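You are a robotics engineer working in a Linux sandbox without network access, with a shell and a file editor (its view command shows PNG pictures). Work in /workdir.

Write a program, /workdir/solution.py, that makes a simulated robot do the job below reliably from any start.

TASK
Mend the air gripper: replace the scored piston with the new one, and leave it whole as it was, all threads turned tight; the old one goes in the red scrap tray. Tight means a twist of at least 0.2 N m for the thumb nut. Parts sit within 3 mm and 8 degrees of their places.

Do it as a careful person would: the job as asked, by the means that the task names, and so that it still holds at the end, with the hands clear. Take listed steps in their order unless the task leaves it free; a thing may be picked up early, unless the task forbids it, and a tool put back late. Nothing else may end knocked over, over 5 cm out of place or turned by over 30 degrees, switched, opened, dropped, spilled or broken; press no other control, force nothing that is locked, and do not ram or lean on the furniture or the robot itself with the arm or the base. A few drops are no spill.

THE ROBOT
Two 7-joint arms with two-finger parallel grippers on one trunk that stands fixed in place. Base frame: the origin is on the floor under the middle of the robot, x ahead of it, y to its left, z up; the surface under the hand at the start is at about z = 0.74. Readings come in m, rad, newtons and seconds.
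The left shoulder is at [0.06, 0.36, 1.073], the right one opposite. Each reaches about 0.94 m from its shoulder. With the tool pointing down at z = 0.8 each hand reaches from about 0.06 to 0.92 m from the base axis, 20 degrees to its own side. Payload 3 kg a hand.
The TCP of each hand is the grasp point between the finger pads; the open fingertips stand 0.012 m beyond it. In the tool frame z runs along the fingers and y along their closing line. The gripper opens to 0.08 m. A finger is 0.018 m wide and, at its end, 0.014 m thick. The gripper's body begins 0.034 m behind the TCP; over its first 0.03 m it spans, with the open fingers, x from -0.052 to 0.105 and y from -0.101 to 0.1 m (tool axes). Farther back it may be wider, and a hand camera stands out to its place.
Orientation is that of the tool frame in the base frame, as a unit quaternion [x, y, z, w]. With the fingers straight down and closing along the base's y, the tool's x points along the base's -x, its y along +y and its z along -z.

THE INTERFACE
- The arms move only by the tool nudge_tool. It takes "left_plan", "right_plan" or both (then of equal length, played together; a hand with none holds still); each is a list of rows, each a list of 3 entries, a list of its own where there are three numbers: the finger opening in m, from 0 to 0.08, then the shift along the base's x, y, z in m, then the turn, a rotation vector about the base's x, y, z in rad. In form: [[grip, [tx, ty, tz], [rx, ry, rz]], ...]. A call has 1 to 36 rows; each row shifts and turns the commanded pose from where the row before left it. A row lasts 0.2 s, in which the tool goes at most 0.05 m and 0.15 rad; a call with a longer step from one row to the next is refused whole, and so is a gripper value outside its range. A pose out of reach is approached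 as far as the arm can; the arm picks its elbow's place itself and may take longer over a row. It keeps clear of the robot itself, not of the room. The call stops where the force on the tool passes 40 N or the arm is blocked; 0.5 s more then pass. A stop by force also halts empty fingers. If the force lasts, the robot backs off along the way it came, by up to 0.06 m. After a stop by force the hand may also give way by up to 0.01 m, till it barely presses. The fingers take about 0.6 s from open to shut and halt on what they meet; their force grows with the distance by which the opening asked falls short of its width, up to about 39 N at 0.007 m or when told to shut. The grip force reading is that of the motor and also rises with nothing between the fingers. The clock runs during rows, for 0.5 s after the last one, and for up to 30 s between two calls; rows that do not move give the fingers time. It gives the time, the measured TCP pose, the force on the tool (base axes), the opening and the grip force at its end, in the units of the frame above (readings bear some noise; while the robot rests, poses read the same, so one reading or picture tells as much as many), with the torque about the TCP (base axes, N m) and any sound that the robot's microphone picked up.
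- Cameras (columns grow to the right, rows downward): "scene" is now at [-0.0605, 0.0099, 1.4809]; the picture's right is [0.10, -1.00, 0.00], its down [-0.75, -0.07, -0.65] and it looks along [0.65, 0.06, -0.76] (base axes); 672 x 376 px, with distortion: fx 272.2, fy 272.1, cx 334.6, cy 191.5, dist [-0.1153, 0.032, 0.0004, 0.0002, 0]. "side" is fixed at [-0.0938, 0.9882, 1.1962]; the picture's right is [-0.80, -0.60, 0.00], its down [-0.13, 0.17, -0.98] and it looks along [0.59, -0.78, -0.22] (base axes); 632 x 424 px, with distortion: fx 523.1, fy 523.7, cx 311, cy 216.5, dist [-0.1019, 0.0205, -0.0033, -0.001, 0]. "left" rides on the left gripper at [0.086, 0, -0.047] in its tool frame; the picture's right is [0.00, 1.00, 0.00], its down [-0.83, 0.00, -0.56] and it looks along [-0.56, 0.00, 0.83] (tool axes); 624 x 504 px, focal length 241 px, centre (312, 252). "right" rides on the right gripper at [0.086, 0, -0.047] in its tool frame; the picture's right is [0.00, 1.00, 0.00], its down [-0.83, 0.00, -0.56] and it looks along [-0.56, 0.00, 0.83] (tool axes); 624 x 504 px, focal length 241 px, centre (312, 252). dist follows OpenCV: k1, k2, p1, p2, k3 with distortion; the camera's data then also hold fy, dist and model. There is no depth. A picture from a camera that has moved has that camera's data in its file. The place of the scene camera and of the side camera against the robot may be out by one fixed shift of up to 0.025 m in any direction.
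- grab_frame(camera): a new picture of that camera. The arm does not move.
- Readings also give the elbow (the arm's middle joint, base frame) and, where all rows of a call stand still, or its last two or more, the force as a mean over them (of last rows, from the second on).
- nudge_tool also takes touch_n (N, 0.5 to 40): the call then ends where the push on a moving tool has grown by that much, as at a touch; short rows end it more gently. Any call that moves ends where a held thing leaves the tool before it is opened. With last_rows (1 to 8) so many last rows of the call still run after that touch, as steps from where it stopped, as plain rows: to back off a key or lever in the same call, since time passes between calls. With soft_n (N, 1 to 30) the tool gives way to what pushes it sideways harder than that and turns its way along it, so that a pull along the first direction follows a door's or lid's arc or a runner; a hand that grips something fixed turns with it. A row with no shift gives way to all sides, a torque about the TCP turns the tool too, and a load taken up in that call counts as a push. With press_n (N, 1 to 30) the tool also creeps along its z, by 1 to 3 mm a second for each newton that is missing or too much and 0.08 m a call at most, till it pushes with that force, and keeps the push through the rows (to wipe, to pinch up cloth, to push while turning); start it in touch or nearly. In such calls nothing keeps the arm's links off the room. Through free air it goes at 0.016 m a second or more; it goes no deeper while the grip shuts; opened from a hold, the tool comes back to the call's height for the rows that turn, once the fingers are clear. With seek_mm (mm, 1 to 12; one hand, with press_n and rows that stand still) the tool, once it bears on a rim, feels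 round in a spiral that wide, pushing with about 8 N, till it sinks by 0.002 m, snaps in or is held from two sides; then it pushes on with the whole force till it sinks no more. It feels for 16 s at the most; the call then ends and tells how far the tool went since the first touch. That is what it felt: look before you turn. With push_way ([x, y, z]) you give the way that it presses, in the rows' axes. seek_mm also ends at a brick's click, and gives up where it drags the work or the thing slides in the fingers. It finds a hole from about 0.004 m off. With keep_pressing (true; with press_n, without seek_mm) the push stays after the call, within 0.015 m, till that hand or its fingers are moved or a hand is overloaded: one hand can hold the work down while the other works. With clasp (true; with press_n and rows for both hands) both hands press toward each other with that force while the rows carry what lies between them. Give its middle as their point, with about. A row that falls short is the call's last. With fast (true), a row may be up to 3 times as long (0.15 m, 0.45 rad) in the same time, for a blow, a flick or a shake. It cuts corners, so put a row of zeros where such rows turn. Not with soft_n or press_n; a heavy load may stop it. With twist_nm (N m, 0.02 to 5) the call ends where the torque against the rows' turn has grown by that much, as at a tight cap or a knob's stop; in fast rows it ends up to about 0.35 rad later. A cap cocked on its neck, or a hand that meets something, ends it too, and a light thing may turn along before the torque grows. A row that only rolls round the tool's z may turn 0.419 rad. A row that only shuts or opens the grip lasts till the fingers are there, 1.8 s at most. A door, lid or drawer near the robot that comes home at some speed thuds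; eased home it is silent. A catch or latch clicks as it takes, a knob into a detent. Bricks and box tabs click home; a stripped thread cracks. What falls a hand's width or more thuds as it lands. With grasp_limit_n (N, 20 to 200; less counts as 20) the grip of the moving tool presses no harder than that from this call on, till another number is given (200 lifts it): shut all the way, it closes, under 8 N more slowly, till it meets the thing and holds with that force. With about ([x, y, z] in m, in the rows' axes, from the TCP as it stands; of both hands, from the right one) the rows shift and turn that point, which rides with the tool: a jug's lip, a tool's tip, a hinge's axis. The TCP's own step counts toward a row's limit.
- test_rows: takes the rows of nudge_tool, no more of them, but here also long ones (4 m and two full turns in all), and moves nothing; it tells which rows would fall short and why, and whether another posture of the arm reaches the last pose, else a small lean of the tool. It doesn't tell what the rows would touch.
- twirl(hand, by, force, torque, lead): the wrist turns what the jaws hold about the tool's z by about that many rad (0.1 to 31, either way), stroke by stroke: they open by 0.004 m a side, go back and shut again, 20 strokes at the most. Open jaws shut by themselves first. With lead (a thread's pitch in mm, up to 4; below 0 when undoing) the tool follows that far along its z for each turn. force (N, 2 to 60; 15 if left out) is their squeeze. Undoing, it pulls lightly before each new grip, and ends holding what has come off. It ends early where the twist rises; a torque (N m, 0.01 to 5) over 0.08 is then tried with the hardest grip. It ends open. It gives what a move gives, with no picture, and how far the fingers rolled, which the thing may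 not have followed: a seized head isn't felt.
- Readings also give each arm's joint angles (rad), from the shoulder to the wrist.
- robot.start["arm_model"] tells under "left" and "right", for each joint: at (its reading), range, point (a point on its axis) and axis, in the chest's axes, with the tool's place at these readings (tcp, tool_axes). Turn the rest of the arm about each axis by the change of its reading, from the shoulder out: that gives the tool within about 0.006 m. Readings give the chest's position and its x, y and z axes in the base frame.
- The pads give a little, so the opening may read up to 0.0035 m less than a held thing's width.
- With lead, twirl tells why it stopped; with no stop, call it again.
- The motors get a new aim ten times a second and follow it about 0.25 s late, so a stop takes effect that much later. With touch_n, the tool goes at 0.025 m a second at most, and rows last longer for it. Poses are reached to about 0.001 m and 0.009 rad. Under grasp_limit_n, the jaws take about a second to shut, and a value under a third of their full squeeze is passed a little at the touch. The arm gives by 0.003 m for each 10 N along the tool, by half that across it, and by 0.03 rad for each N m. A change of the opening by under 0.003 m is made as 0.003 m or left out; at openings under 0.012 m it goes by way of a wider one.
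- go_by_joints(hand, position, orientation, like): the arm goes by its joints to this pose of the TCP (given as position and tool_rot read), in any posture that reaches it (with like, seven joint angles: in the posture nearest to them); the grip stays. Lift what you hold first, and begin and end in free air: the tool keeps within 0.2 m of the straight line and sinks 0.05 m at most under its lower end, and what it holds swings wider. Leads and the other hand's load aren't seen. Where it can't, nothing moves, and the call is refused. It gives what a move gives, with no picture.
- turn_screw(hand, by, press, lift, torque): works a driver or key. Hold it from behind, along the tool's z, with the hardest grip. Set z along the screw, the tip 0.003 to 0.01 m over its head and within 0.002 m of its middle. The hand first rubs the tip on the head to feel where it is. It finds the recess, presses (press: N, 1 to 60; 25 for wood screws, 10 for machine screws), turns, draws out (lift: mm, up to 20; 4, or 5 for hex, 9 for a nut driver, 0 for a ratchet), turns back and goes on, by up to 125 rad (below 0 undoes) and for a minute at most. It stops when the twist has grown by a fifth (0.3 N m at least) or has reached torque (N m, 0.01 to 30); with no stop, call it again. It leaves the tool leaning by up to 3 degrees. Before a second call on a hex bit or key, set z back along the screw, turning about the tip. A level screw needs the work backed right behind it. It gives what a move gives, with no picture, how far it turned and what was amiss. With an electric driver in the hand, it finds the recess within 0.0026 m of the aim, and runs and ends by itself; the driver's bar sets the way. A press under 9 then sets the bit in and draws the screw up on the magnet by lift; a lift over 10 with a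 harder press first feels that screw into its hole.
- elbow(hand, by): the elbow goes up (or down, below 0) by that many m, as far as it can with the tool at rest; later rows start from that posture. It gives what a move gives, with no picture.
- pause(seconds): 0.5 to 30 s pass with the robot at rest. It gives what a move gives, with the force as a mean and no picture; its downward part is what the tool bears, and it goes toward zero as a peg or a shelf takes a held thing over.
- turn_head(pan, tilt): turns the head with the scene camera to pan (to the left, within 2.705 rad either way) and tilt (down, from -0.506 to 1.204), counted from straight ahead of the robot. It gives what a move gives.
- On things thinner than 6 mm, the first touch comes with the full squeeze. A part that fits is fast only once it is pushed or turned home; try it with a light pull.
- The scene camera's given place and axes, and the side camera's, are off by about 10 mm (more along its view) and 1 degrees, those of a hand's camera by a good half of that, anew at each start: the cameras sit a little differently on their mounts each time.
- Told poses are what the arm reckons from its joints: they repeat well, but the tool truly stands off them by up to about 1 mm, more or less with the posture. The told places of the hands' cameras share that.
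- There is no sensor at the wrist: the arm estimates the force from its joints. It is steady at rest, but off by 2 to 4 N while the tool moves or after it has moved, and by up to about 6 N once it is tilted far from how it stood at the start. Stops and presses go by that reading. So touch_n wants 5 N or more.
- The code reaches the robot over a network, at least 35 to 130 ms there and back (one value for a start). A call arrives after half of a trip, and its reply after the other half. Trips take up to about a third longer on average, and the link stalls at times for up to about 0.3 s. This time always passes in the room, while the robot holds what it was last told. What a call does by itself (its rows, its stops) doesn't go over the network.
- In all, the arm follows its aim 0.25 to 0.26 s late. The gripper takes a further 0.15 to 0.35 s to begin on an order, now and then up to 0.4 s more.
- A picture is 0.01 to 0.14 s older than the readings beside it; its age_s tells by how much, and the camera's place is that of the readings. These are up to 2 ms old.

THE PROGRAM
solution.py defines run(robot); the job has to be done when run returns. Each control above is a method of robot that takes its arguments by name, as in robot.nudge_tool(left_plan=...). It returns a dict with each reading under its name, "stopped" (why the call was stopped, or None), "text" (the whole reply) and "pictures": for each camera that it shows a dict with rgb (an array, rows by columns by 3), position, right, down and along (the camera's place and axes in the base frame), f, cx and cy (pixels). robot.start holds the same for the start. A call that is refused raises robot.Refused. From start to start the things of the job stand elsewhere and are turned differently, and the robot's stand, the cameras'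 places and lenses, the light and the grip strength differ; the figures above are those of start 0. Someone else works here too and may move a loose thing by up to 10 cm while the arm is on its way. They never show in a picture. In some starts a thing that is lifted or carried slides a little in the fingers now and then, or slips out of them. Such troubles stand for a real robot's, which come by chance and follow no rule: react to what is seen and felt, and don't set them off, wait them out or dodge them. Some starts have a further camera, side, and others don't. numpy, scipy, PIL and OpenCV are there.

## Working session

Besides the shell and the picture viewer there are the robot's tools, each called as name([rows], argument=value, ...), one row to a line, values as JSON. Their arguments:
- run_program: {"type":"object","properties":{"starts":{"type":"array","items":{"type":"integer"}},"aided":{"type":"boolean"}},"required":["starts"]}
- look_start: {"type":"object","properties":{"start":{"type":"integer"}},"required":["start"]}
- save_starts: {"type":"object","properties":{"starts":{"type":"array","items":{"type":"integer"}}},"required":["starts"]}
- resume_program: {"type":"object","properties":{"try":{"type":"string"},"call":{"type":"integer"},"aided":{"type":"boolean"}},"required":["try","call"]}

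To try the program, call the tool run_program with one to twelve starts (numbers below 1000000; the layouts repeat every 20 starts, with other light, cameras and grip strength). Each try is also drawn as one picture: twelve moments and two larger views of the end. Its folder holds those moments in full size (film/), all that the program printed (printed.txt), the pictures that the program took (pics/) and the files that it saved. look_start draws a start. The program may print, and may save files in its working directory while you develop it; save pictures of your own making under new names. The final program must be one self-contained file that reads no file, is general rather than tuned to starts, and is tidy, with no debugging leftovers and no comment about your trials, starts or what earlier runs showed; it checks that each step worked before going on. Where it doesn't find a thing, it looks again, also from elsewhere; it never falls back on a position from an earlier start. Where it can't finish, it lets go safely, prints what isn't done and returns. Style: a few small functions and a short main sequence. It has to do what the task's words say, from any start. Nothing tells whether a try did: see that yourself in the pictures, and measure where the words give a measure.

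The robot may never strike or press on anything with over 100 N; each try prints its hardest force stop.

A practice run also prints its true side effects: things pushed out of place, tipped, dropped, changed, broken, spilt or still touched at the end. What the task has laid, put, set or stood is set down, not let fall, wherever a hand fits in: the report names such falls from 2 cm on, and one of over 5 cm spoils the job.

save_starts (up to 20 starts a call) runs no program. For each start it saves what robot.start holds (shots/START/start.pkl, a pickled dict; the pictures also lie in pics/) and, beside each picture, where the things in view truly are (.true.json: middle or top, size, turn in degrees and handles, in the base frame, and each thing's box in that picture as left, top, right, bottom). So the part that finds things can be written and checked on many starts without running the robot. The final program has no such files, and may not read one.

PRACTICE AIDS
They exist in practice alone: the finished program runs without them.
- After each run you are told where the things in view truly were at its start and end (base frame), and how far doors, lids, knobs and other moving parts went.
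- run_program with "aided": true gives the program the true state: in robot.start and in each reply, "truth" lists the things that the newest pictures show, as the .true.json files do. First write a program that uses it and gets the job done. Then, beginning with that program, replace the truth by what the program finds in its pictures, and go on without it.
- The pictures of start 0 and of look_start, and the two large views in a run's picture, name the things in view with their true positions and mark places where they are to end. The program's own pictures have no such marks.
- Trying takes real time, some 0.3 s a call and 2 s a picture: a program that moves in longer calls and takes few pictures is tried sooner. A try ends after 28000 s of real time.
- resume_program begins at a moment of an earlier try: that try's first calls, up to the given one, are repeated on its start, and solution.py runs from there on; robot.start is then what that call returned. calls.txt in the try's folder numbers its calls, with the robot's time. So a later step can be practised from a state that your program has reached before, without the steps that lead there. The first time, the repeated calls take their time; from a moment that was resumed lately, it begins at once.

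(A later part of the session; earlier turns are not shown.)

run_program(starts=[0,2,3,5,6,8,10,13,14,15,17,19], aided=true)

```text
start 0: the program ran to its end; ended at 227 s after 118 calls; force stops 3, the hardest at 41 N; side effects: none; picture: runs/011_start0/film.png
truly, at the start (base frame, m): new piston middle [0.652, 0.164, 0.77], turned 118.0 degrees; guide plate middle [0.57, 0.15, 0.813], turned -90.0 degrees; brass wedge middle [0.57, 0.15, 0.82], turned -90.0 degrees; gripper jaw middle [0.57, 0.119, 0.847], turned -90.0 degrees; gripper jaw middle [0.57, 0.181, 0.847], turned 90.0 degrees; cover plate middle [0.57, 0.15, 0.834], turned -90.0 degrees; thumb nut middle [0.57, 0.22, 0.848], turned -90.0 degrees; thumb nut middle [0.57, 0.08, 0.848], turned -90.0 degrees; scrap top [0.56, -0.19, 0.744], turned -90.0 degrees; red scrap tray middle [0.56, -0.19, 0.757], turned -90.0 degrees
truly, at the end (base frame, m): new piston middle [0.652, 0.164, 0.77], turned 118.0 degrees; guide plate middle [0.301, 0.15, 0.757], turned -90.0 degrees; brass wedge middle [0.301, 0.149, 0.761], turned -90.0 degrees; gripper jaw middle [0.42, 0.02, 0.779], turned -90.0 degrees; gripper jaw middle [0.51, 0.369, 0.779], turned 90.0 degrees; cover plate middle [0.41, 0.211, 0.744], turned -90.0 degrees; thumb nut middle [0.51, 0.31, 0.75], turned -50.0 degrees; thumb nut middle [0.42, 0.081, 0.75], turned -42.0 degrees; scored piston middle [0.562, 0.11, 0.826], turned -83.0 degrees; scrap top [0.56, -0.19, 0.744], turned -90.0 degrees; leaflet middle [0.83, 0.179, 0.873], turned -78.0 degrees; red scrap tray middle [0.56, -0.19, 0.757], turned -90.0 degrees

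start 2: the program ran to its end; ended at 235 s after 118 calls; force stops 2, the hardest at 49 N; side effects: none; picture: runs/011_start2/film.png
truly, at the start (base frame, m): new piston middle [0.527, 0.127, 0.77], turned -173.0 degrees; guide plate middle [0.67, 0.15, 0.813], turned -90.0 degrees; brass wedge middle [0.67, 0.15, 0.82], turned -90.0 degrees; gripper jaw middle [0.67, 0.119, 0.847], turned -90.0 degrees; gripper jaw middle [0.67, 0.18, 0.847], turned 90.0 degrees; cover plate middle [0.67, 0.15, 0.834], turned -90.0 degrees; thumb nut middle [0.67, 0.22, 0.848], turned -90.0 degrees; thumb nut middle [0.67, 0.08, 0.848], turned -90.0 degrees; scrap top [0.66, -0.19, 0.744], turned -90.0 degrees; red scrap tray middle [0.66, -0.19, 0.757], turned -90.0 degrees
truly, at the end (base frame, m): new piston middle [0.527, 0.127, 0.77], turned -173.0 degrees; guide plate middle [0.401, 0.22, 0.757], turned -90.0 degrees; brass wedge middle [0.401, 0.22, 0.761], turned -90.0 degrees; gripper jaw middle [0.52, -0.02, 0.779], turned -90.0 degrees; gripper jaw middle [0.61, 0.371, 0.779], turned 90.0 degrees; cover plate middle [0.51, 0.26, 0.744], turned -90.0 degrees; thumb nut middle [0.61, 0.311, 0.75], turned -67.0 degrees; thumb nut middle [0.61, -0.059, 0.75], turned -62.0 degrees; scored piston middle [0.663, 0.111, 0.826], turned -85.0 degrees; scrap top [0.66, -0.19, 0.744], turned -90.0 degrees; red scrap tray middle [0.66, -0.19, 0.757], turned -90.0 degrees; leaflet middle [0.959, 0.245, 0.873], turned -87.0 degrees

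start 3: the program ran to its end; ended at 281 s after 159 calls; force stops 5, the hardest at 49 N; side effects: none; picture: runs/011_start3/film.png
truly, at the start (base frame, m): new piston middle [0.436, 0.134, 0.77], turned 161.0 degrees; guide plate middle [0.57, 0.15, 0.813], turned -90.0 degrees; brass wedge middle [0.57, 0.15, 0.82], turned -90.0 degrees; gripper jaw middle [0.57, 0.119, 0.847], turned -90.0 degrees; gripper jaw middle [0.57, 0.18, 0.847], turned 90.0 degrees; cover plate middle [0.57, 0.15, 0.834], turned -90.0 degrees; thumb nut middle [0.57, 0.22, 0.848], turned -90.0 degrees; thumb nut middle [0.57, 0.08, 0.848], turned -90.0 degrees; scrap top [0.56, -0.19, 0.744], turned -90.0 degrees; red scrap tray middle [0.56, -0.19, 0.757], turned -90.0 degrees
truly, at the end (base frame, m): new piston middle [0.659, 0.168, 0.754], turned 106.0 degrees; guide plate middle [0.57, 0.149, 0.836], turned -90.0 degrees; brass wedge middle [0.571, 0.149, 0.84], turned -90.0 degrees; gripper jaw middle [0.463, 0.173, 0.759], turned 134.0 degrees; gripper jaw middle [0.513, 0.298, 0.763], turned 94.0 degrees; cover plate middle [0.401, 0.272, 0.744], turned -97.0 degrees; thumb nut middle [0.5, 0.238, 0.753], turned -125.0 degrees; thumb nut middle [0.51, -0.06, 0.75], turned -104.0 degrees; scored piston middle [0.579, 0.167, 0.803], turned -62.0 degrees; scrap top [0.56, -0.19, 0.744], turned -90.0 degrees; leaflet middle [0.806, 0.254, 0.873], turned -107.0 degrees

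start 5: the program ran to its end; ended at 320 s after 181 calls; force stops 4, the hardest at 45 N; side effects: none; picture: runs/011_start5/film.png
truly, at the start (base frame, m): new piston middle [0.617, 0.152, 0.77], turned -157.0 degrees; guide plate middle [0.62, 0.0, 0.813], turned -90.0 degrees; brass wedge middle [0.62, 0.0, 0.82], turned -90.0 degrees; gripper jaw middle [0.62, -0.031, 0.847], turned -90.0 degrees; gripper jaw middle [0.62, 0.03, 0.847], turned 90.0 degrees; cover plate middle [0.62, 0.0, 0.834], turned -90.0 degrees; thumb nut middle [0.62, 0.07, 0.848], turned -90.0 degrees; thumb nut middle [0.62, -0.07, 0.848], turned -90.0 degrees; scrap top [0.61, -0.34, 0.744], turned -90.0 degrees; red scrap tray middle [0.61, -0.34, 0.757], turned -90.0 degrees
truly, at the end (base frame, m): new piston middle [0.626, 0.191, 0.754], turned 162.0 degrees; guide plate middle [0.734, 0.025, 0.757], turned -100.0 degrees; brass wedge middle [0.778, -0.001, 0.748], turned -17.0 degrees; gripper jaw middle [0.617, 0.017, 0.814], turned -79.0 degrees; gripper jaw middle [0.633, -0.027, 0.827], turned -79.0 degrees; cover plate middle [0.501, -0.013, 0.755], turned -71.0 degrees; thumb nut middle [0.47, 0.07, 0.751], turned -66.0 degrees; thumb nut middle [0.783, -0.104, 0.753], turned 44.0 degrees; scored piston middle [0.61, -0.346, 0.758], turned 118.0 degrees; scrap top [0.61, -0.34, 0.744], turned -90.0 degrees; leaflet middle [0.892, 0.061, 0.873], turned -88.0 degrees; red scrap tray middle [0.61, -0.34, 0.757], turned -90.0 degrees

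start 6: the program ran to its end; ended at 445 s after 221 calls; force stops 0; side effects: none; picture: runs/011_start6/film.png
truly, at the start (base frame, m): new piston middle [0.439, 0.031, 0.77], turned -68.0 degrees; guide plate middle [0.62, -0.05, 0.813], turned -90.0 degrees; brass wedge middle [0.62, -0.05, 0.82], turned -90.0 degrees; gripper jaw middle [0.62, -0.081, 0.847], turned -90.0 degrees; gripper jaw middle [0.62, -0.019, 0.847], turned 90.0 degrees; cover plate middle [0.62, -0.05, 0.834], turned -90.0 degrees; thumb nut middle [0.62, 0.02, 0.848], turned -90.0 degrees; thumb nut middle [0.62, -0.12, 0.848], turned -90.0 degrees; scrap top [0.61, -0.39, 0.744], turned -90.0 degrees; leaflet middle [0.787, -0.041, 0.873], turned -87.0 degrees; red scrap tray middle [0.61, -0.39, 0.757], turned -90.0 degrees
truly, at the end (base frame, m): new piston middle [0.621, -0.05, 0.794], turned -67.0 degrees; guide plate middle [0.62, -0.05, 0.813], turned -90.0 degrees; brass wedge middle [0.621, -0.05, 0.82], turned -90.0 degrees; gripper jaw middle [0.62, -0.079, 0.847], turned -89.0 degrees; gripper jaw middle [0.62, -0.021, 0.847], turned 90.0 degrees; cover plate middle [0.62, -0.05, 0.834], turned -89.0 degrees; thumb nut middle [0.62, 0.02, 0.849], turned 76.0 degrees; thumb nut middle [0.62, -0.12, 0.848], turned -102.0 degrees; scored piston middle [0.611, -0.398, 0.758], turned 127.0 degrees; scrap top [0.61, -0.39, 0.744], turned -90.0 degrees; leaflet middle [0.787, -0.041, 0.873], turned -87.0 degrees; red scrap tray middle [0.61, -0.39, 0.757], turned -90.0 degrees

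start 8: the program ran to its end; ended at 487 s after 252 calls; force stops 0; side effects: none; picture: runs/011_start8/film.png
truly, at the start (base frame, m): new piston middle [0.31, 0.248, 0.77], turned 90.0 degrees; guide plate middle [0.57, 0.0, 0.813], turned -90.0 degrees; brass wedge middle [0.57, 0.0, 0.82], turned -90.0 degrees; gripper jaw middle [0.57, -0.031, 0.847], turned -90.0 degrees; gripper jaw middle [0.57, 0.03, 0.847], turned 90.0 degrees; cover plate middle [0.57, 0.0, 0.834], turned -90.0 degrees; thumb nut middle [0.57, 0.07, 0.848], turned -90.0 degrees; thumb nut middle [0.57, -0.07, 0.848], turned -90.0 degrees; scrap top [0.56, -0.34, 0.744], turned -90.0 degrees; leaflet middle [0.809, 0.095, 0.873], turned -74.0 degrees; red scrap tray middle [0.56, -0.34, 0.757], turned -90.0 degrees
truly, at the end (base frame, m): new piston middle [0.571, 0.0, 0.794], turned 86.0 degrees; guide plate middle [0.571, 0.0, 0.813], turned -90.0 degrees; brass wedge middle [0.571, 0.0, 0.82], turned -90.0 degrees; gripper jaw middle [0.571, -0.029, 0.847], turned -90.0 degrees; gripper jaw middle [0.571, 0.031, 0.847], turned 90.0 degrees; cover plate middle [0.57, 0.0, 0.834], turned -90.0 degrees; thumb nut middle [0.57, 0.07, 0.848], turned -100.0 degrees; thumb nut middle [0.57, -0.07, 0.848], turned -8.0 degrees; scored piston middle [0.561, -0.342, 0.758], turned 57.0 degrees; scrap top [0.56, -0.34, 0.744], turned -90.0 degrees; leaflet middle [0.809, 0.095, 0.873], turned -74.0 degrees; red scrap tray middle [0.56, -0.34, 0.757], turned -90.0 degrees

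start 10: the program ran to its end; ended at 400 s after 217 calls; force stops 3, the hardest at 60 N; side effects: none; picture: runs/011_start10/film.png
truly, at the start (base frame, m): new piston middle [0.572, 0.385, 0.77], turned -122.0 degrees; guide plate middle [0.57, 0.1, 0.813], turned -90.0 degrees; brass wedge middle [0.57, 0.1, 0.82], turned -90.0 degrees; gripper jaw middle [0.57, 0.069, 0.847], turned -90.0 degrees; gripper jaw middle [0.57, 0.13, 0.847], turned 90.0 degrees; cover plate middle [0.57, 0.1, 0.834], turned -90.0 degrees; thumb nut middle [0.57, 0.17, 0.848], turned -90.0 degrees; thumb nut middle [0.57, 0.03, 0.848], turned -90.0 degrees; scrap top [0.56, -0.24, 0.744], turned -90.0 degrees; red scrap tray middle [0.56, -0.24, 0.757], turned -90.0 degrees
truly, at the end (base frame, m): new piston middle [0.595, 0.287, 0.754], turned 132.0 degrees; guide plate middle [0.662, 0.116, 0.767], turned -95.0 degrees; brass wedge middle [0.687, 0.095, 0.752], turned -98.0 degrees; gripper jaw middle [0.729, 0.075, 0.752], turned -9.0 degrees; gripper jaw middle [0.571, 0.134, 0.835], turned 90.0 degrees; cover plate middle [0.57, 0.1, 0.816], turned -90.0 degrees; thumb nut middle [0.42, 0.17, 0.75], turned -93.0 degrees; thumb nut middle [0.57, 0.03, 0.848], turned 11.0 degrees; scored piston middle [0.56, -0.23, 0.758], turned 126.0 degrees; scrap top [0.56, -0.24, 0.744], turned -90.0 degrees; leaflet middle [0.867, 0.204, 0.873], turned -88.0 degrees; red scrap tray middle [0.56, -0.24, 0.757], turned -90.0 degrees

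start 13: the program ran to its end; ended at 449 s after 227 calls; force stops 0; side effects: none; picture: runs/011_start13/film.png
truly, at the start (base frame, m): new piston middle [0.544, 0.221, 0.77], turned -11.0 degrees; guide plate middle [0.62, 0.1, 0.813], turned -90.0 degrees; brass wedge middle [0.62, 0.1, 0.82], turned -90.0 degrees; gripper jaw middle [0.62, 0.069, 0.847], turned -90.0 degrees; gripper jaw middle [0.62, 0.131, 0.847], turned 90.0 degrees; cover plate middle [0.62, 0.1, 0.834], turned -90.0 degrees; thumb nut middle [0.62, 0.17, 0.848], turned -90.0 degrees; thumb nut middle [0.62, 0.03, 0.848], turned -90.0 degrees; scrap top [0.61, -0.24, 0.744], turned -90.0 degrees; red scrap tray middle [0.61, -0.24, 0.757], turned -90.0 degrees
truly, at the end (base frame, m): new piston middle [0.62, 0.1, 0.794], turned -10.0 degrees; guide plate middle [0.621, 0.099, 0.813], turned -90.0 degrees; brass wedge middle [0.621, 0.1, 0.82], turned -89.0 degrees; gripper jaw middle [0.621, 0.07, 0.847], turned -90.0 degrees; gripper jaw middle [0.621, 0.13, 0.847], turned 90.0 degrees; cover plate middle [0.62, 0.099, 0.834], turned -90.0 degrees; thumb nut middle [0.62, 0.17, 0.848], turned -18.0 degrees; thumb nut middle [0.62, 0.03, 0.848], turned -30.0 degrees; scored piston middle [0.611, -0.244, 0.758], turned 125.0 degrees; scrap top [0.61, -0.24, 0.744], turned -90.0 degrees; leaflet middle [0.788, 0.239, 0.873], turned -89.0 degrees; red scrap tray middle [0.61, -0.24, 0.757], turned -90.0 degrees

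start 14: the program ran to its end; ended at 241 s after 118 calls; force stops 2, the hardest at 60 N; side effects: none; picture: runs/011_start14/film.png
truly, at the start (base frame, m): new piston middle [0.667, 0.109, 0.77], turned -148.0 degrees; guide plate middle [0.57, 0.15, 0.813], turned -90.0 degrees; brass wedge middle [0.57, 0.15, 0.82], turned -90.0 degrees; gripper jaw middle [0.57, 0.119, 0.847], turned -90.0 degrees; gripper jaw middle [0.57, 0.18, 0.847], turned 90.0 degrees; cover plate middle [0.57, 0.15, 0.834], turned -90.0 degrees; thumb nut middle [0.57, 0.22, 0.848], turned -90.0 degrees; thumb nut middle [0.57, 0.08, 0.848], turned -90.0 degrees; scrap top [0.56, -0.19, 0.744], turned -90.0 degrees; red scrap tray middle [0.56, -0.19, 0.757], turned -90.0 degrees
truly, at the end (base frame, m): new piston middle [0.667, 0.109, 0.77], turned -148.0 degrees; guide plate middle [0.3, 0.15, 0.757], turned -90.0 degrees; brass wedge middle [0.3, 0.15, 0.761], turned -90.0 degrees; gripper jaw middle [0.42, 0.021, 0.779], turned -90.0 degrees; gripper jaw middle [0.51, 0.37, 0.779], turned 90.0 degrees; cover plate middle [0.41, 0.209, 0.744], turned -89.0 degrees; thumb nut middle [0.509, 0.311, 0.75], turned -43.0 degrees; thumb nut middle [0.42, 0.08, 0.75], turned -48.0 degrees; scored piston middle [0.563, 0.109, 0.826], turned -84.0 degrees; scrap top [0.56, -0.19, 0.744], turned -90.0 degrees; leaflet middle [0.889, 0.08, 0.873], turned -83.0 degrees; red scrap tray middle [0.56, -0.19, 0.757], turned -90.0 degrees

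start 15: the program ran to its end; ended at 461 s after 241 calls; force stops 0; side effects: none; picture: runs/011_start15/film.png
truly, at the start (base frame, m): new piston middle [0.422, 0.058, 0.77], turned 113.0 degrees; guide plate middle [0.57, 0.05, 0.813], turned -90.0 degrees; brass wedge middle [0.57, 0.05, 0.82], turned -90.0 degrees; gripper jaw middle [0.57, 0.019, 0.847], turned -90.0 degrees; gripper jaw middle [0.57, 0.08, 0.847], turned 90.0 degrees; cover plate middle [0.57, 0.05, 0.834], turned -90.0 degrees; thumb nut middle [0.57, 0.12, 0.848], turned -90.0 degrees; thumb nut middle [0.57, -0.02, 0.848], turned -90.0 degrees; scrap top [0.56, -0.29, 0.744], turned -90.0 degrees; leaflet middle [0.781, 0.136, 0.873], turned -106.0 degrees; red scrap tray middle [0.56, -0.29, 0.757], turned -90.0 degrees
truly, at the end (base frame, m): new piston middle [0.57, 0.05, 0.794], turned 112.0 degrees; guide plate middle [0.57, 0.05, 0.813], turned -90.0 degrees; brass wedge middle [0.57, 0.05, 0.82], turned -90.0 degrees; gripper jaw middle [0.57, 0.019, 0.847], turned -90.0 degrees; gripper jaw middle [0.57, 0.081, 0.847], turned 90.0 degrees; cover plate middle [0.571, 0.05, 0.834], turned -90.0 degrees; thumb nut middle [0.57, 0.12, 0.848], turned -36.0 degrees; thumb nut middle [0.57, -0.02, 0.848], turned -109.0 degrees; scored piston middle [0.56, -0.292, 0.758], turned 120.0 degrees; scrap top [0.56, -0.29, 0.744], turned -90.0 degrees; leaflet middle [0.781, 0.136, 0.873], turned -106.0 degrees; red scrap tray middle [0.56, -0.29, 0.757], turned -90.0 degrees

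start 17: the program ran to its end; ended at 386 s after 205 calls; force stops 0; side effects: none; picture: runs/011_start17/film.png
truly, at the start (base frame, m): new piston middle [0.387, 0.052, 0.77], turned -118.0 degrees; guide plate middle [0.57, -0.05, 0.813], turned -90.0 degrees; brass wedge middle [0.57, -0.05, 0.82], turned -90.0 degrees; gripper jaw middle [0.57, -0.081, 0.847], turned -90.0 degrees; gripper jaw middle [0.57, -0.019, 0.847], turned 90.0 degrees; cover plate middle [0.57, -0.05, 0.834], turned -90.0 degrees; thumb nut middle [0.57, 0.02, 0.848], turned -90.0 degrees; thumb nut middle [0.57, -0.12, 0.848], turned -90.0 degrees; scrap top [0.56, -0.39, 0.744], turned -90.0 degrees; red scrap tray middle [0.56, -0.39, 0.757], turned -90.0 degrees; leaflet middle [0.748, -0.051, 0.873], turned -95.0 degrees
truly, at the end (base frame, m): new piston middle [0.57, -0.05, 0.794], turned -118.0 degrees; guide plate middle [0.57, -0.05, 0.813], turned -90.0 degrees; brass wedge middle [0.57, -0.05, 0.82], turned -90.0 degrees; gripper jaw middle [0.57, -0.08, 0.847], turned -90.0 degrees; gripper jaw middle [0.57, -0.02, 0.847], turned 90.0 degrees; cover plate middle [0.57, -0.051, 0.834], turned -90.0 degrees; thumb nut middle [0.571, 0.079, 0.751], turned 129.0 degrees; thumb nut middle [0.57, -0.12, 0.848], turned -93.0 degrees; scored piston middle [0.562, -0.393, 0.758], turned 61.0 degrees; scrap top [0.56, -0.39, 0.744], turned -90.0 degrees; leaflet middle [0.748, -0.051, 0.873], turned -95.0 degrees; red scrap tray middle [0.56, -0.39, 0.757], turned -90.0 degrees

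start 19: the program ran to its end; ended at 478 s after 235 calls; force stops 1, the hardest at 40 N; side effects: none; picture: runs/011_start19/film.png
truly, at the start (base frame, m): new piston middle [0.633, 0.198, 0.77], turned 156.0 degrees; guide plate middle [0.57, 0.05, 0.813], turned -90.0 degrees; brass wedge middle [0.57, 0.05, 0.82], turned -90.0 degrees; gripper jaw middle [0.57, 0.019, 0.847], turned -90.0 degrees; gripper jaw middle [0.57, 0.08, 0.847], turned 90.0 degrees; cover plate middle [0.57, 0.05, 0.834], turned -90.0 degrees; thumb nut middle [0.57, 0.12, 0.848], turned -90.0 degrees; thumb nut middle [0.57, -0.02, 0.848], turned -90.0 degrees; scrap top [0.56, -0.29, 0.744], turned -90.0 degrees; leaflet middle [0.868, -0.028, 0.873], turned -89.0 degrees; red scrap tray middle [0.56, -0.29, 0.757], turned -90.0 degrees
truly, at the end (base frame, m): new piston middle [0.57, 0.049, 0.794], turned 76.0 degrees; guide plate middle [0.57, 0.05, 0.813], turned -90.0 degrees; brass wedge middle [0.57, 0.049, 0.82], turned -90.0 degrees; gripper jaw middle [0.57, 0.019, 0.847], turned -90.0 degrees; gripper jaw middle [0.57, 0.079, 0.847], turned 90.0 degrees; cover plate middle [0.57, 0.05, 0.834], turned -90.0 degrees; thumb nut middle [0.57, 0.12, 0.849], turned -96.0 degrees; thumb nut middle [0.57, -0.02, 0.848], turned -106.0 degrees; scored piston middle [0.56, -0.29, 0.758], turned 56.0 degrees; scrap top [0.56, -0.29, 0.744], turned -90.0 degrees; leaflet middle [0.868, -0.028, 0.873], turned -89.0 degrees; red scrap tray middle [0.56, -0.29, 0.757], turned -90.0 degrees
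```

```bash
cd /workdir && for s in 0 2 14 3 5 10 17 19 6 8 13 15; do echo "=== $s"; grep -nE '!!!!|heard|limit at|left the tool|ABORT|Trace|blocked|reach|short of' runs/011_start$s/log.txt | cut -c1-230 | head -14; done
```

```text
=== 0
61:!!!! SLID cover
112:[carry] t=209.1 p=[564.1 92.4 854.2] e=[0.0 0.0 0.0] rv=[0.8 1.1 -88.8] F=[1.8 4.0 -0.5] M=[0.09 0.25 -0.01] gap=13.1 gf=38.9 stopped in row 11: the force on the tool passed its limit at 41 N
115:!!!! SLID old
116:[go] t=210.1 p=[564.3 92.1 854.0] e=[0.0 0.0 0.0] rv=[0.9 1.9 -87.7] F=[0.7 3.9 0.3] M=[-0.04 0.13 -0.04] gap=13.1 gf=38.8 stopped in row 2: the force on the tool passed its limit at 40 N
126:!!!! MISSED new
131:[go] t=224.4 p=[658.1 224.1 794.5] e=[0.0 0.0 0.0] rv=[0.2 0.6 -0.1] F=[0.8 0.7 1.2] M=[0.06 0.28 -0.01] gap=40.1 gf=0.1 stopped in row 4: the force on the tool passed its limit at 40 N
133:!!!! MISSED new
136:ABORT new
=== 2
111:[carry] t=217.1 p=[663.7 92.1 854.1] e=[0.0 0.0 0.0] rv=[0.6 0.5 -89.5] F=[0.9 3.7 -0.4] M=[-0.08 -0.04 0.14] gap=13.2 gf=48.9 stopped in row 11: the force on the tool passed its limit at 40 N
114:!!!! SLID old
115:[go] t=218.1 p=[663.2 91.8 853.9] e=[0.0 0.0 0.0] rv=[1.3 1.6 -88.2] F=[-0.5 4.6 -1.2] M=[-0.16 0.02 0.15] gap=13.2 gf=48.7 stopped in row 2: the force on the tool passed its limit at 49 N
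125:!!!! MISSED new
132:!!!! MISSED new
135:ABORT new
=== 14
61:!!!! SLID cover
112:[carry] t=222.0 p=[563.3 91.8 854.6] e=[0.0 0.0 0.0] rv=[0.9 1.8 -87.7] F=[-1.2 4.8 0.5] M=[-0.09 0.21 0.27] gap=13.2 gf=39.3 stopped in row 11: the force on the tool passed its limit at 60 N
115:!!!! SLID old
116:[go] t=223.1 p=[564.4 91.3 854.5] e=[0.0 0.0 0.0] rv=[1.4 2.7 -87.1] F=[-1.1 4.2 2.2] M=[-0.17 0.06 0.21] gap=13.2 gf=39.0 stopped in row 2: the force on the tool passed its limit at 40 N
126:!!!! MISSED new
133:!!!! MISSED new
136:ABORT new
=== 3
111:[carry] t=213.1 p=[563.9 92.1 855.6] e=[0.0 0.0 0.0] rv=[0.4 0.5 -89.6] F=[-1.0 2.3 0.8] M=[0.14 -0.09 -0.07] gap=8.8 gf=46.8 stopped in row 11: the force on the tool passed its limit at 40 N
112:!!!! LOST old
119:!!!! MOVED old 0.023622023622035453
125:[carry] t=227.4 p=[539.0 144.3 848.0] e=[0.0 0.0 0.0] rv=[-2.3 2.5 -90.5] F=[-5.7 0.0 3.6] M=[-0.11 0.23 -0.04] gap=13.3 gf=46.3 stopped in row 10: the force on the tool passed its limit at 49 N
128:!!!! SLID new
153:[carry] t=257.5 p=[535.9 109.4 889.5] e=[0.0 0.0 0.0] rv=[-4.0 3.5 -91.8] F=[-9.6 -0.2 -2.3] M=[0.01 0.34 -0.20] gap=24.0 gf=47.0 stopped in row 14: the force on the tool passed its limit at 48 N
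156:!!!! SLID jaw-
157:[go] t=259.0 p=[536.9 115.1 887.7] e=[0.0 0.0 0.0] rv=[-4.2 4.4 -93.2] F=[-11.4 -0.6 -3.2] M=[0.03 0.14 -0.29] gap=24.0 gf=46.7 stopped in row 1: the force on the tool passed its limit at 44 N
165:[go] t=266.9 p=[495.2 359.7 829.9] e=[0.0 0.0 0.0] rv=[0.4 -0.8 -89.6] F=[-2.8 -0.7 1.3] M=[0.00 -0.23 -0.10] gap=44.9 gf=0.1 stopped in row 4: the force on the tool passed its limit at 40 N
167:!!!! MISSED jaw+
175:[carry] t=277.0 p=[509.7 365.7 879.3] e=[0.0 0.0 0.0] rv=[0.1 -0.3 -90.2] F=[-1.1 -0.9 0.2] M=[0.24 -0.07 -0.08] gap=0.0 gf=33.3 stopped in row 7: the held thing left the tool
176:!!!! LOST jaw+
181:ABORT jaw+
=== 5
99:!!!! SLID guide
113:[carry] t=214.6 p=[617.4 -63.9 856.5] e=[0.0 0.0 0.0] rv=[1.1 0.6 -89.3] F=[-1.1 1.8 1.7] M=[0.00 -0.02 -0.07] gap=13.2 gf=43.4 stopped in row 11: the force on the tool passed its limit at 40 N
116:!!!! SLID old
130:[carry] t=234.3 p=[622.1 76.2 846.7] e=[0.0 0.0 0.0] rv=[0.6 1.0 -89.2] F=[-1.7 3.0 2.6] M=[0.17 -0.23 -0.21] gap=13.5 gf=44.1 stopped in row 11: the force on the tool passed its limit at 40 N
133:!!!! SLID new
134:[go] t=235.3 p=[622.9 71.5 846.0] e=[0.0 0.0 0.0] rv=[0.5 1.5 -88.9] F=[-1.2 1.1 0.7] M=[-0.08 -0.19 -0.06] gap=13.2 gf=43.9 stopped in row 2: the force on the tool passed its limit at 45 N
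148:!!!! SLID guide
163:!!!! SLID jaw-
178:!!!! SLID jaw+
200:[go] t=301.7 p=[470.6 -68.5 766.2] e=[0.0 0.0 0.0] rv=[0.1 -0.1 -89.8] F=[0.4 -2.1 1.6] M=[0.27 -0.32 -0.19] gap=39.9 gf=0.2 stopped in row 4: the force on the tool passed its limit at 40 N
206:!!!! SLID nut-
214:ABORT screw
=== 10
27:!!!! SLID nut+
28:[down nut+] t=76.5 p=[419.8 169.9 779.9] e=[0.0 0.0 0.0] rv=[-0.1 -0.1 -89.8] F=[0.1 -0.8 0.3] M=[0.05 0.14 -0.01] gap=0.0 gf=40.4 stopped in row 1: the held thing left the tool
30:!!!! LOST nut+
116:[carry] t=222.2 p=[567.2 39.0 856.6] e=[0.0 0.0 0.0] rv=[1.1 0.5 -89.7] F=[0.7 -1.4 -1.3] M=[-0.10 -0.02 -0.14] gap=13.1 gf=53.1 stopped in row 11: the force on the tool passed its limit at 40 N
119:!!!! SLID old
133:[carry] t=242.5 p=[571.7 333.0 846.5] e=[0.0 0.0 0.0] rv=[-0.0 -0.0 -90.0] F=[2.2 -0.2 0.1] M=[-0.15 0.40 0.02] gap=0.0 gf=41.1 stopped in row 7: the held thing left the tool
134:!!!! LOST new
141:!!!! MOVED new 0.012041594578792305
147:[carry] t=256.3 p=[575.9 182.5 846.9] e=[0.0 0.0 0.0] rv=[0.5 0.9 -89.0] F=[-0.3 5.8 1.1] M=[-0.23 0.15 0.00] gap=13.3 gf=52.7 stopped in row 15: the force on the tool passed its limit at 60 N
150:!!!! SLID new
151:[go] t=257.4 p=[575.7 182.6 846.7] e=[0.0 0.0 0.0] rv=[0.4 1.8 -88.4] F=[0.0 6.0 0.8] M=[-0.23 0.15 0.03] gap=13.3 gf=52.8 stopped in row 2: the force on the tool passed its limit at 59 N
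165:!!!! SLID guide
180:!!!! SLID jaw-
195:!!!! SLID jaw+
=== 17
60:!!!! SLID cover
116:!!!! SLID old
225:[carry] t=379.7 p=[540.2 83.8 871.6] e=[0.0 0.0 0.0] rv=[0.1 0.1 -60.0] F=[-1.3 0.8 -0.4] M=[-0.09 -0.05 0.02] gap=0.0 gf=33.5 heard: thud | stopped in row 12: the held thing left the tool
226:!!!! LOST nut+
233:!!!! MOVED nut+ 0.09360689077199401
234:ABORT nut+
=== 19
115:!!!! SLID old
229:[down nut+] t=403.8 p=[569.4 120.4 860.2] e=[0.0 0.0 0.0] rv=[-0.3 0.1 -31.1] F=[-0.2 -1.1 -0.5] M=[0.09 -0.04 0.14] gap=24.4 gf=45.5 stopped in row 7: the force on the tool passed its limit at 40 N
=== 6
99:!!!! SLID guide
116:!!!! SLID old
=== 8
115:!!!! SLID old
129:[carry] t=237.8 p=[344.2 215.2 846.6] e=[0.0 0.0 0.0] rv=[0.1 0.4 -90.0] F=[1.1 0.9 0.7] M=[0.00 0.04 0.03] gap=0.0 gf=34.1 stopped in row 7: the held thing left the tool
130:!!!! LOST new
137:!!!! MOVED new 0.02137755832643197
=== 13
116:!!!! SLID old
=== 15
115:!!!! SLID old
```

```bash
cd /workdir && sed -n 100,135p runs/011_start15/log.txt | cut -c1-230; echo; sed -n 195,260p runs/011_start15/log.txt | cut -c1-230
```

```text
   short by -0.2
[grip] t=197.4 p=[299.7 150.1 754.0] e=[-0.3 0.1 -0.3] rv=[0.1 -0.1 -90.0] F=[0.8 -0.7 -0.2] M=[0.31 0.10 0.04] gap=73.8 gf=0.0 
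[go] t=198.5 p=[300.3 150.6 803.8] e=[0.3 0.6 -0.5] rv=[0.1 -0.1 -90.0] F=[0.7 -1.2 -0.2] M=[0.13 0.07 -0.15] gap=73.8 gf=0.1 
  PIC 027_left_guide guide [300, 150, 757] y-90 t0; wedge [301, 150, 761] y-90 t0
MARK open
[go] t=200.1 p=[299.6 149.8 949.7] e=[-0.5 -0.4 -0.3] rv=[0.1 -0.3 -90.1] F=[0.1 0.0 -0.7] M=[-0.06 0.07 -0.06] gap=73.8 gf=0.2 
[go] t=201.9 p=[449.5 350.5 999.6] e=[-0.5 0.5 -0.4] rv=[-0.1 -0.1 -90.1] F=[-0.9 -1.3 -0.1] M=[0.11 -0.14 0.03] gap=73.8 gf=0.1 
[go] t=206.4 p=[569.6 50.6 861.2] e=[-0.4 0.6 1.2] rv=[-0.1 0.1 -90.0] F=[0.3 0.0 0.1] M=[-0.10 -0.03 -0.14] gap=40.0 gf=0.1 
  PIC 028_look_old 
[go] t=207.8 p=[570.0 49.7 810.5] e=[0.0 -0.3 0.5] rv=[-0.1 0.1 -89.9] F=[-0.1 0.1 0.1] M=[-0.01 -0.13 -0.05] gap=40.0 gf=0.0 
[grip] t=209.0 p=[570.0 49.7 810.5] e=[0.0 -0.3 0.5] rv=[0.0 0.0 -89.9] F=[0.0 0.2 0.0] M=[-0.01 -0.16 -0.04] gap=13.3 gf=44.0 
  PIC 029_grip_old 
[carry] t=213.6 p=[559.7 -290.2 803.1] e=[-0.3 -0.2 1.1] rv=[-0.1 -0.1 -89.9] F=[-0.4 -0.5 0.1] M=[-0.11 -0.16 -0.14] gap=13.0 gf=44.2 
  PIC 030_over_old scored [560, -273, 802] y117 t112
   in hand [ 0.3 17.2 14.9] 112
!!!! SLID old
[go] t=214.4 p=[559.4 -306.2 802.5] e=[-0.3 1.0 0.2] rv=[-0.1 0.0 -89.9] F=[0.0 0.1 -0.7] M=[-0.08 -0.02 -0.20] gap=13.0 gf=43.9 
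[down old] t=216.9 p=[559.6 -306.7 771.1] e=[-0.1 0.5 0.0] rv=[-0.1 0.0 -89.9] F=[0.4 -0.5 -1.0] M=[-0.07 0.01 0.03] gap=13.0 gf=43.9 
   short by -4.0
[grip] t=218.1 p=[559.6 -306.8 771.4] e=[-0.1 0.4 0.3] rv=[-0.1 0.0 -89.9] F=[0.3 0.0 -0.5] M=[-0.09 -0.03 -0.06] gap=40.0 gf=0.0 
[go] t=219.2 p=[559.5 -307.0 821.3] e=[-0.2 0.2 0.2] rv=[-0.1 0.0 -89.9] F=[-0.5 -0.1 -0.4] M=[-0.08 -0.16 -0.33] gap=40.0 gf=0.0 
  PIC 031_left_old scored [560, -292, 758] y120 t108
[go] t=220.4 p=[559.4 -307.3 950.8] e=[-0.2 -0.2 0.8] rv=[-0.1 -0.1 -90.0] F=[-0.4 -0.3 -1.1] M=[-0.01 -0.08 -0.30] gap=40.0 gf=0.1 
[go] t=222.4 p=[400.0 -499.9 1100.2] e=[-0.0 0.1 0.2] rv=[0.0 -0.1 -89.8] F=[0.0 0.6 -0.6] M=[-0.08 -0.04 -0.20] gap=40.0 gf=0.1 
[go] t=225.7 p=[421.7 57.8 829.4] e=[-0.3 -0.2 -0.6] rv=[0.1 -0.1 -90.1] F=[1.1 -0.8 0.4] M=[-0.01 0.21 0.08] gap=39.9 gf=0.1 
  PIC 032_look_new 
[go] t=227.1 p=[421.8 58.1 780.3] e=[-0.2 0.1 0.3] rv=[0.1 -0.1 -90.1] F=[-1.2 -0.3 0.2] M=[-0.04 -0.05 -0.01] gap=39.9 gf=0.0 
[grip] t=228.3 p=[421.7 58.0 780.4] e=[-0.3 0.0 0.4] rv=[0.1 -0.1 -90.1] F=[-1.0 -0.5 0.5] M=[-0.06 -0.01 0.00] gap=13.5 gf=43.8 
  PIC 033_grip_new 
[carry] t=230.9 p=[569.9 50.2 846.6] e=[-0.1 0.2 0.6] rv=[0.1 -0.1 -90.1] F=[0.1 0.9 1.0] M=[-0.18 0.08 -0.05] gap=13.5 gf=43.8 
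  PIC 034_over_new new [570, 50, 836] y113 t0
   in hand [ 0.1 -0.2 -0.6] 0
[down new] t=233.8 p=[569.7 49.7 808.3] e=[-0.3 -0.3 0.0] rv=[0.1 -0.1 -90.1] F=[0.4 0.2 0.2] M=[-0.02 0.05 0.09] gap=13.5 gf=43.9 stopped in row 12: TOUCH
   short by 4.3
[grip] t=235.0 p=[569.7 49.6 808.3] e=[-0.3 -0.4 0.0] rv=[0.1 -0.1 -90.1] F=[0.4 0.3 0.5] M=[-0.03 0.04 0.09] gap=40.6 gf=0.1 
[go] t=236.1 p=[569.7 50.1 858.5] e=[-0.3 0.1 0.2] rv=[0.1 -0.1 -90.1] F=[-0.6 -0.3 1.3] M=[0.12 0.00 -0.05] gap=40.6 gf=0.1 

  PIC 054_over_nut- nut [569, -20, 869] y-88 t0
   in hand [-0.4  0.2  0.6] 0
[down nut-] t=308.8 p=[570.7 -20.8 858.6] e=[0.7 -0.8 0.0] rv=[0.0 -0.1 -31.2] F=[-0.1 -0.4 0.6] M=[0.14 0.06 0.09] gap=25.1 gf=43.8 stopped in row 7: TOUCH
   short by -1.7
[first] t=310.6 p=[569.4 -20.7 858.3] e=[-0.6 -0.7 2.1] rv=[-0.0 -0.0 -148.5] F=[-4.1 2.5 5.4] M=[-0.06 -0.07 -0.01] gap=25.1 gf=44.3 
[pull] t=311.3 p=[569.4 -20.7 858.3] e=[-0.6 -0.7 -3.0] rv=[-0.0 -0.0 -148.5] F=[-3.4 1.7 -5.8] M=[-0.10 -0.12 -0.04] gap=25.1 gf=44.1 
  PIC 055_started nut [570, -20, 856] y155 t0
[3 strokes] t=320.4 p=[570.1 -20.2 857.8] e=[0.1 -0.2 -0.0] rv=[-0.0 0.2 -149.0] F=[0.9 -0.5 1.0] M=[0.10 -0.02 -0.07] gap=24.4 gf=44.3 
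[3 strokes] t=328.1 p=[570.0 -20.3 858.7] e=[0.0 -0.3 1.3] rv=[-0.0 -0.0 -148.8] F=[0.4 0.8 1.8] M=[0.16 0.01 -0.07] gap=24.4 gf=43.6 
[3 strokes] t=335.9 p=[569.4 -20.8 858.0] e=[-0.6 -0.8 1.1] rv=[-0.2 0.2 -149.0] F=[-2.3 0.2 0.5] M=[-0.06 0.15 0.01] gap=24.6 gf=43.8 
[3 strokes] t=343.6 p=[569.5 -20.4 858.8] e=[-0.5 -0.4 2.4] rv=[0.2 -0.0 -148.6] F=[-1.5 -0.8 0.9] M=[0.20 -0.07 -0.09] gap=24.7 gf=43.6 
[3 strokes] t=351.4 p=[569.3 -20.6 858.4] e=[-0.7 -0.6 2.4] rv=[-0.2 -0.0 -148.7] F=[-3.3 0.0 -0.3] M=[0.14 -0.08 0.03] gap=25.0 gf=43.5 
  PIC 056_screwed nut [570, -20, 850] y-85 t0
[back] t=353.9 p=[570.0 -20.3 858.4] e=[0.0 -0.3 2.2] rv=[0.0 -0.2 -31.1] F=[1.2 1.9 1.0] M=[-0.01 0.07 0.01] gap=24.4 gf=44.1 
[stroke] t=355.4 p=[569.8 -20.4 857.9] e=[-0.2 -0.4 2.1] rv=[0.3 -0.0 -148.6] F=[2.0 -1.1 1.1] M=[0.13 0.02 -0.08] gap=24.4 gf=43.9 
[back] t=357.9 p=[569.8 -20.2 858.6] e=[-0.2 -0.2 2.5] rv=[-0.1 -0.2 -31.2] F=[-2.2 1.3 0.5] M=[0.04 -0.15 -0.02] gap=24.4 gf=44.0 
[stroke] t=359.4 p=[570.1 -20.2 858.2] e=[0.1 -0.2 2.5] rv=[-0.0 -0.0 -148.9] F=[-2.5 1.5 1.7] M=[0.17 -0.16 -0.03] gap=24.4 gf=44.0 
[back] t=361.9 p=[570.1 -20.4 858.5] e=[0.1 -0.4 2.6] rv=[-0.1 -0.1 -31.0] F=[1.0 0.6 0.3] M=[-0.07 0.15 -0.18] gap=24.4 gf=43.4 
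[stroke] t=363.8 p=[569.9 -20.4 858.1] e=[-0.1 -0.4 2.6] rv=[0.2 -0.0 -148.9] F=[1.8 -1.8 0.6] M=[0.19 0.14 0.04] gap=24.4 gf=43.5 
[back] t=366.3 p=[570.2 -20.5 858.6] e=[0.2 -0.5 2.7] rv=[-0.2 -0.2 -31.3] F=[1.8 0.7 0.8] M=[0.04 0.14 -0.04] gap=24.6 gf=44.2 
[stroke] t=367.4 p=[570.4 -21.6 858.9] e=[0.0 0.0 0.0] rv=[0.0 -0.1 -69.9] F=[2.8 -3.7 0.7] M=[-0.07 0.06 -0.17] gap=24.8 gf=43.7 stopped in row 3: the torque grew by the amount asked
[rest] t=368.6 p=[570.4 -21.6 858.9] e=[0.0 0.0 0.0] rv=[0.0 -0.1 -69.6] F=[5.3 -4.1 0.6] M=[0.03 0.20 0.03] gap=24.6 gf=43.7 
  PIC 057_tight nut [570, -20, 848] y-109 t0
[grip] t=369.8 p=[570.4 -20.6 858.7] e=[0.0 1.0 -0.2] rv=[0.0 -0.1 -69.6] F=[1.8 -0.1 0.7] M=[-0.02 0.13 -0.11] gap=34.6 gf=0.1 
  PIC 058_tight2 
[go] t=370.8 p=[570.0 -20.7 918.7] e=[-0.4 0.9 -0.2] rv=[0.0 -0.1 -69.6] F=[0.5 -0.4 -0.7] M=[-0.01 0.07 0.00] gap=34.6 gf=0.1 
[go] t=373.4 p=[509.2 211.3 804.1] e=[-0.8 1.3 0.3] rv=[0.1 0.1 -90.2] F=[-1.1 -2.4 1.0] M=[0.26 -0.09 0.00] gap=39.6 gf=0.1 
  PIC 059_look_nut+ 
[go] t=374.8 p=[509.8 211.3 753.7] e=[-0.2 0.3 0.4] rv=[0.3 0.1 -90.2] F=[0.5 -1.0 0.2] M=[0.09 -0.04 0.14] gap=39.6 gf=0.1 
[grip] t=375.9 p=[509.6 211.4 752.8] e=[-0.4 0.4 -0.5] rv=[0.1 0.1 -90.0] F=[0.4 -0.7 0.1] M=[0.04 -0.01 0.11] gap=24.4 gf=44.1 
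  PIC 060_grip_nut+ nut [510, 211, 751] y-73 t0
[carry] t=379.7 p=[569.6 120.0 871.6] e=[-0.4 -0.0 -0.2] rv=[0.0 -0.1 -31.6] F=[0.2 -0.1 0.0] M=[0.05 0.07 -0.07] gap=24.4 gf=44.0 
  PIC 061_over_nut+ nut [570, 120, 869] y-14 t0
   in hand [0.4 0.  0.7] 0
[down nut+] t=382.0 p=[569.5 120.2 858.4] e=[-0.5 0.2 0.0] rv=[-0.1 -0.1 -31.4] F=[-0.2 -0.3 0.7] M=[0.08 -0.08 0.01] gap=24.4 gf=44.8 stopped in row 7: TOUCH
   short by -1.9
[first] t=383.7 p=[570.8 120.1 858.1] e=[0.8 0.1 2.1] rv=[-0.0 -0.0 -148.3] F=[2.5 -2.8 3.1] M=[0.14 0.13 0.10] gap=24.4 gf=43.6 
[pull] t=384.5 p=[570.8 120.1 858.1] e=[0.8 0.1 -3.0] rv=[-0.0 -0.0 -148.4] F=[5.5 -4.0 -8.0] M=[0.13 0.00 0.11] gap=24.4 gf=44.1 
  PIC 062_started nut [570, 120, 856] y-132 t0
[3 strokes] t=393.0 p=[570.3 119.8 858.1] e=[0.3 -0.2 0.4] rv=[0.2 -0.2 -148.9] F=[-0.7 -3.1 0.2] M=[0.00 -0.01 0.09] gap=24.4 gf=44.9 
[3 strokes] t=400.8 p=[570.2 119.8 858.9] e=[0.2 -0.2 1.7] rv=[0.3 -0.2 -148.8] F=[-1.6 -2.9 0.6] M=[-0.08 -0.09 0.03] gap=25.0 gf=44.2 
[3 strokes] t=408.5 p=[570.5 120.0 858.5] e=[0.5 -0.0 1.7] rv=[0.5 -0.0 -148.8] F=[3.3 -1.3 0.4] M=[0.09 0.06 0.02] gap=24.7 gf=43.7 
[3 strokes] t=416.4 p=[570.3 120.0 858.0] e=[0.3 -0.0 1.6] rv=[0.2 0.2 -148.9] F=[-1.3 -1.6 -0.4] M=[0.09 -0.10 -0.07] gap=25.0 gf=44.2 
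[3 strokes] t=424.1 p=[570.4 119.9 858.6] e=[0.4 -0.1 2.7] rv=[0.3 0.2 -148.7] F=[-0.9 -2.5 2.3] M=[-0.04 0.04 0.01] gap=25.0 gf=43.9 
  PIC 063_screwed nut [570, 120, 850] y-30 t0
[back] t=426.6 p=[569.9 119.9 858.9] e=[-0.1 -0.1 2.7] rv=[-0.1 0.1 -31.1] F=[2.0 -2.2 1.1] M=[-0.13 0.15 -0.10] gap=25.0 gf=43.9 
[stroke] t=428.2 p=[570.4 119.9 858.5] e=[0.4 -0.1 2.7] rv=[0.5 0.2 -148.8] F=[-1.4 -2.1 2.7] M=[0.18 0.07 0.01] gap=25.0 gf=43.9 
[back] t=430.8 p=[569.6 120.1 859.0] e=[-0.4 0.1 2.9] rv=[-0.1 0.0 -31.1] F=[-3.0 -1.9 3.6] M=[0.03 -0.10 -0.04] gap=24.8 gf=44.0 
[stroke] t=432.3 p=[570.6 120.0 858.8] e=[0.6 -0.0 3.2] rv=[0.2 0.2 -148.7] F=[1.7 -1.5 2.2] M=[0.04 -0.01 0.02] gap=24.8 gf=43.5 
[back] t=434.8 p=[569.7 119.9 858.4] e=[-0.3 -0.1 2.5] rv=[0.0 0.2 -31.3] F=[0.4 -0.4 1.9] M=[-0.04 0.15 0.02] gap=24.4 gf=43.7 
[stroke] t=436.3 p=[570.5 120.0 858.1] e=[0.5 -0.0 2.6] rv=[0.2 0.2 -148.4] F=[2.1 -0.3 1.3] M=[0.04 -0.05 -0.01] gap=24.4 gf=44.0 
[back] t=439.2 p=[569.9 119.8 858.1] e=[-0.1 -0.2 2.2] rv=[0.0 0.2 -31.1] F=[-0.6 -1.1 0.7] M=[0.16 0.00 -0.02] gap=24.8 gf=43.9 
[stroke] t=440.3 p=[569.8 120.3 858.2] e=[0.0 0.0 0.0] rv=[0.1 0.1 -59.9] F=[-0.5 0.6 0.3] M=[-0.04 0.05 0.15] gap=24.8 gf=43.2 stopped in row 3: the torque grew by the amount asked
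[rest] t=441.4 p=[569.8 120.3 858.2] e=[0.0 0.0 0.0] rv=[0.2 0.1 -60.0] F=[-0.3 0.8 0.4] M=[-0.03 0.02 0.16] gap=24.8 gf=43.6 
  PIC 064_tight nut [570, 120, 848] y-22 t0
[more] t=442.6 p=[569.9 120.3 858.2] e=[0.1 0.0 0.0] rv=[0.1 0.2 -61.5] F=[0.0 -0.5 -0.4] M=[0.02 0.04 0.16] gap=24.7 gf=43.8 
[more] t=443.8 p=[569.9 120.3 858.2] e=[0.1 0.0 0.0] rv=[0.1 0.1 -63.5] F=[0.0 -0.9 -0.4] M=[0.03 0.06 0.07] gap=24.4 gf=43.8 
[more] t=444.9 p=[569.9 120.3 858.2] e=[0.1 0.0 0.0] rv=[0.1 0.1 -65.0] F=[-0.3 -0.9 0.2] M=[0.07 0.04 0.07] gap=24.4 gf=44.4 
[more] t=446.1 p=[569.8 120.3 858.0] e=[0.0 0.0 -0.2] rv=[0.1 0.1 -66.5] F=[-0.1 -1.3 -0.1] M=[0.15 0.03 0.13] gap=24.4 gf=43.6 
[more] t=447.2 p=[569.8 120.3 858.0] e=[0.0 0.0 -0.2] rv=[0.1 0.1 -68.4] F=[-0.8 0.0 1.5] M=[0.12 0.08 0.13] gap=24.4 gf=43.4 
[more] t=448.4 p=[569.8 120.3 858.0] e=[0.0 0.0 -0.2] rv=[0.1 0.1 -70.0] F=[0.0 -0.5 1.5] M=[-0.04 0.09 0.21] gap=24.4 gf=44.3 
[more] t=449.5 p=[569.8 120.4 858.0] e=[0.0 0.1 -0.2] rv=[0.1 0.1 -71.6] F=[-0.1 -0.2 1.5] M=[0.03 0.05 0.23] gap=24.4 gf=44.3 
[more] t=450.7 p=[569.8 120.4 858.0] e=[0.0 0.1 -0.2] rv=[0.1 0.2 -73.4] F=[-0.9 0.2 2.5] M=[0.12 0.01 0.17] gap=24.4 gf=43.9 
[more] t=451.8 p=[569.9 120.4 858.0] e=[0.1 0.1 -0.2] rv=[0.2 0.2 -74.9] F=[-1.8 -0.5 2.4] M=[0.17 -0.01 0.27] gap=24.4 gf=44.4 
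[more] t=452.9 p=[569.9 120.4 858.0] e=[0.1 0.1 -0.2] rv=[0.1 0.2 -76.8] F=[0.3 -2.4 0.9] M=[0.00 -0.09 0.27] gap=24.4 gf=43.9 
[more] t=454.1 p=[569.9 120.5 858.0] e=[0.1 0.2 -0.2] rv=[0.2 0.2 -78.2] F=[0.9 -2.0 1.2] M=[-0.02 0.04 0.44] gap=24.4 gf=43.6 
```

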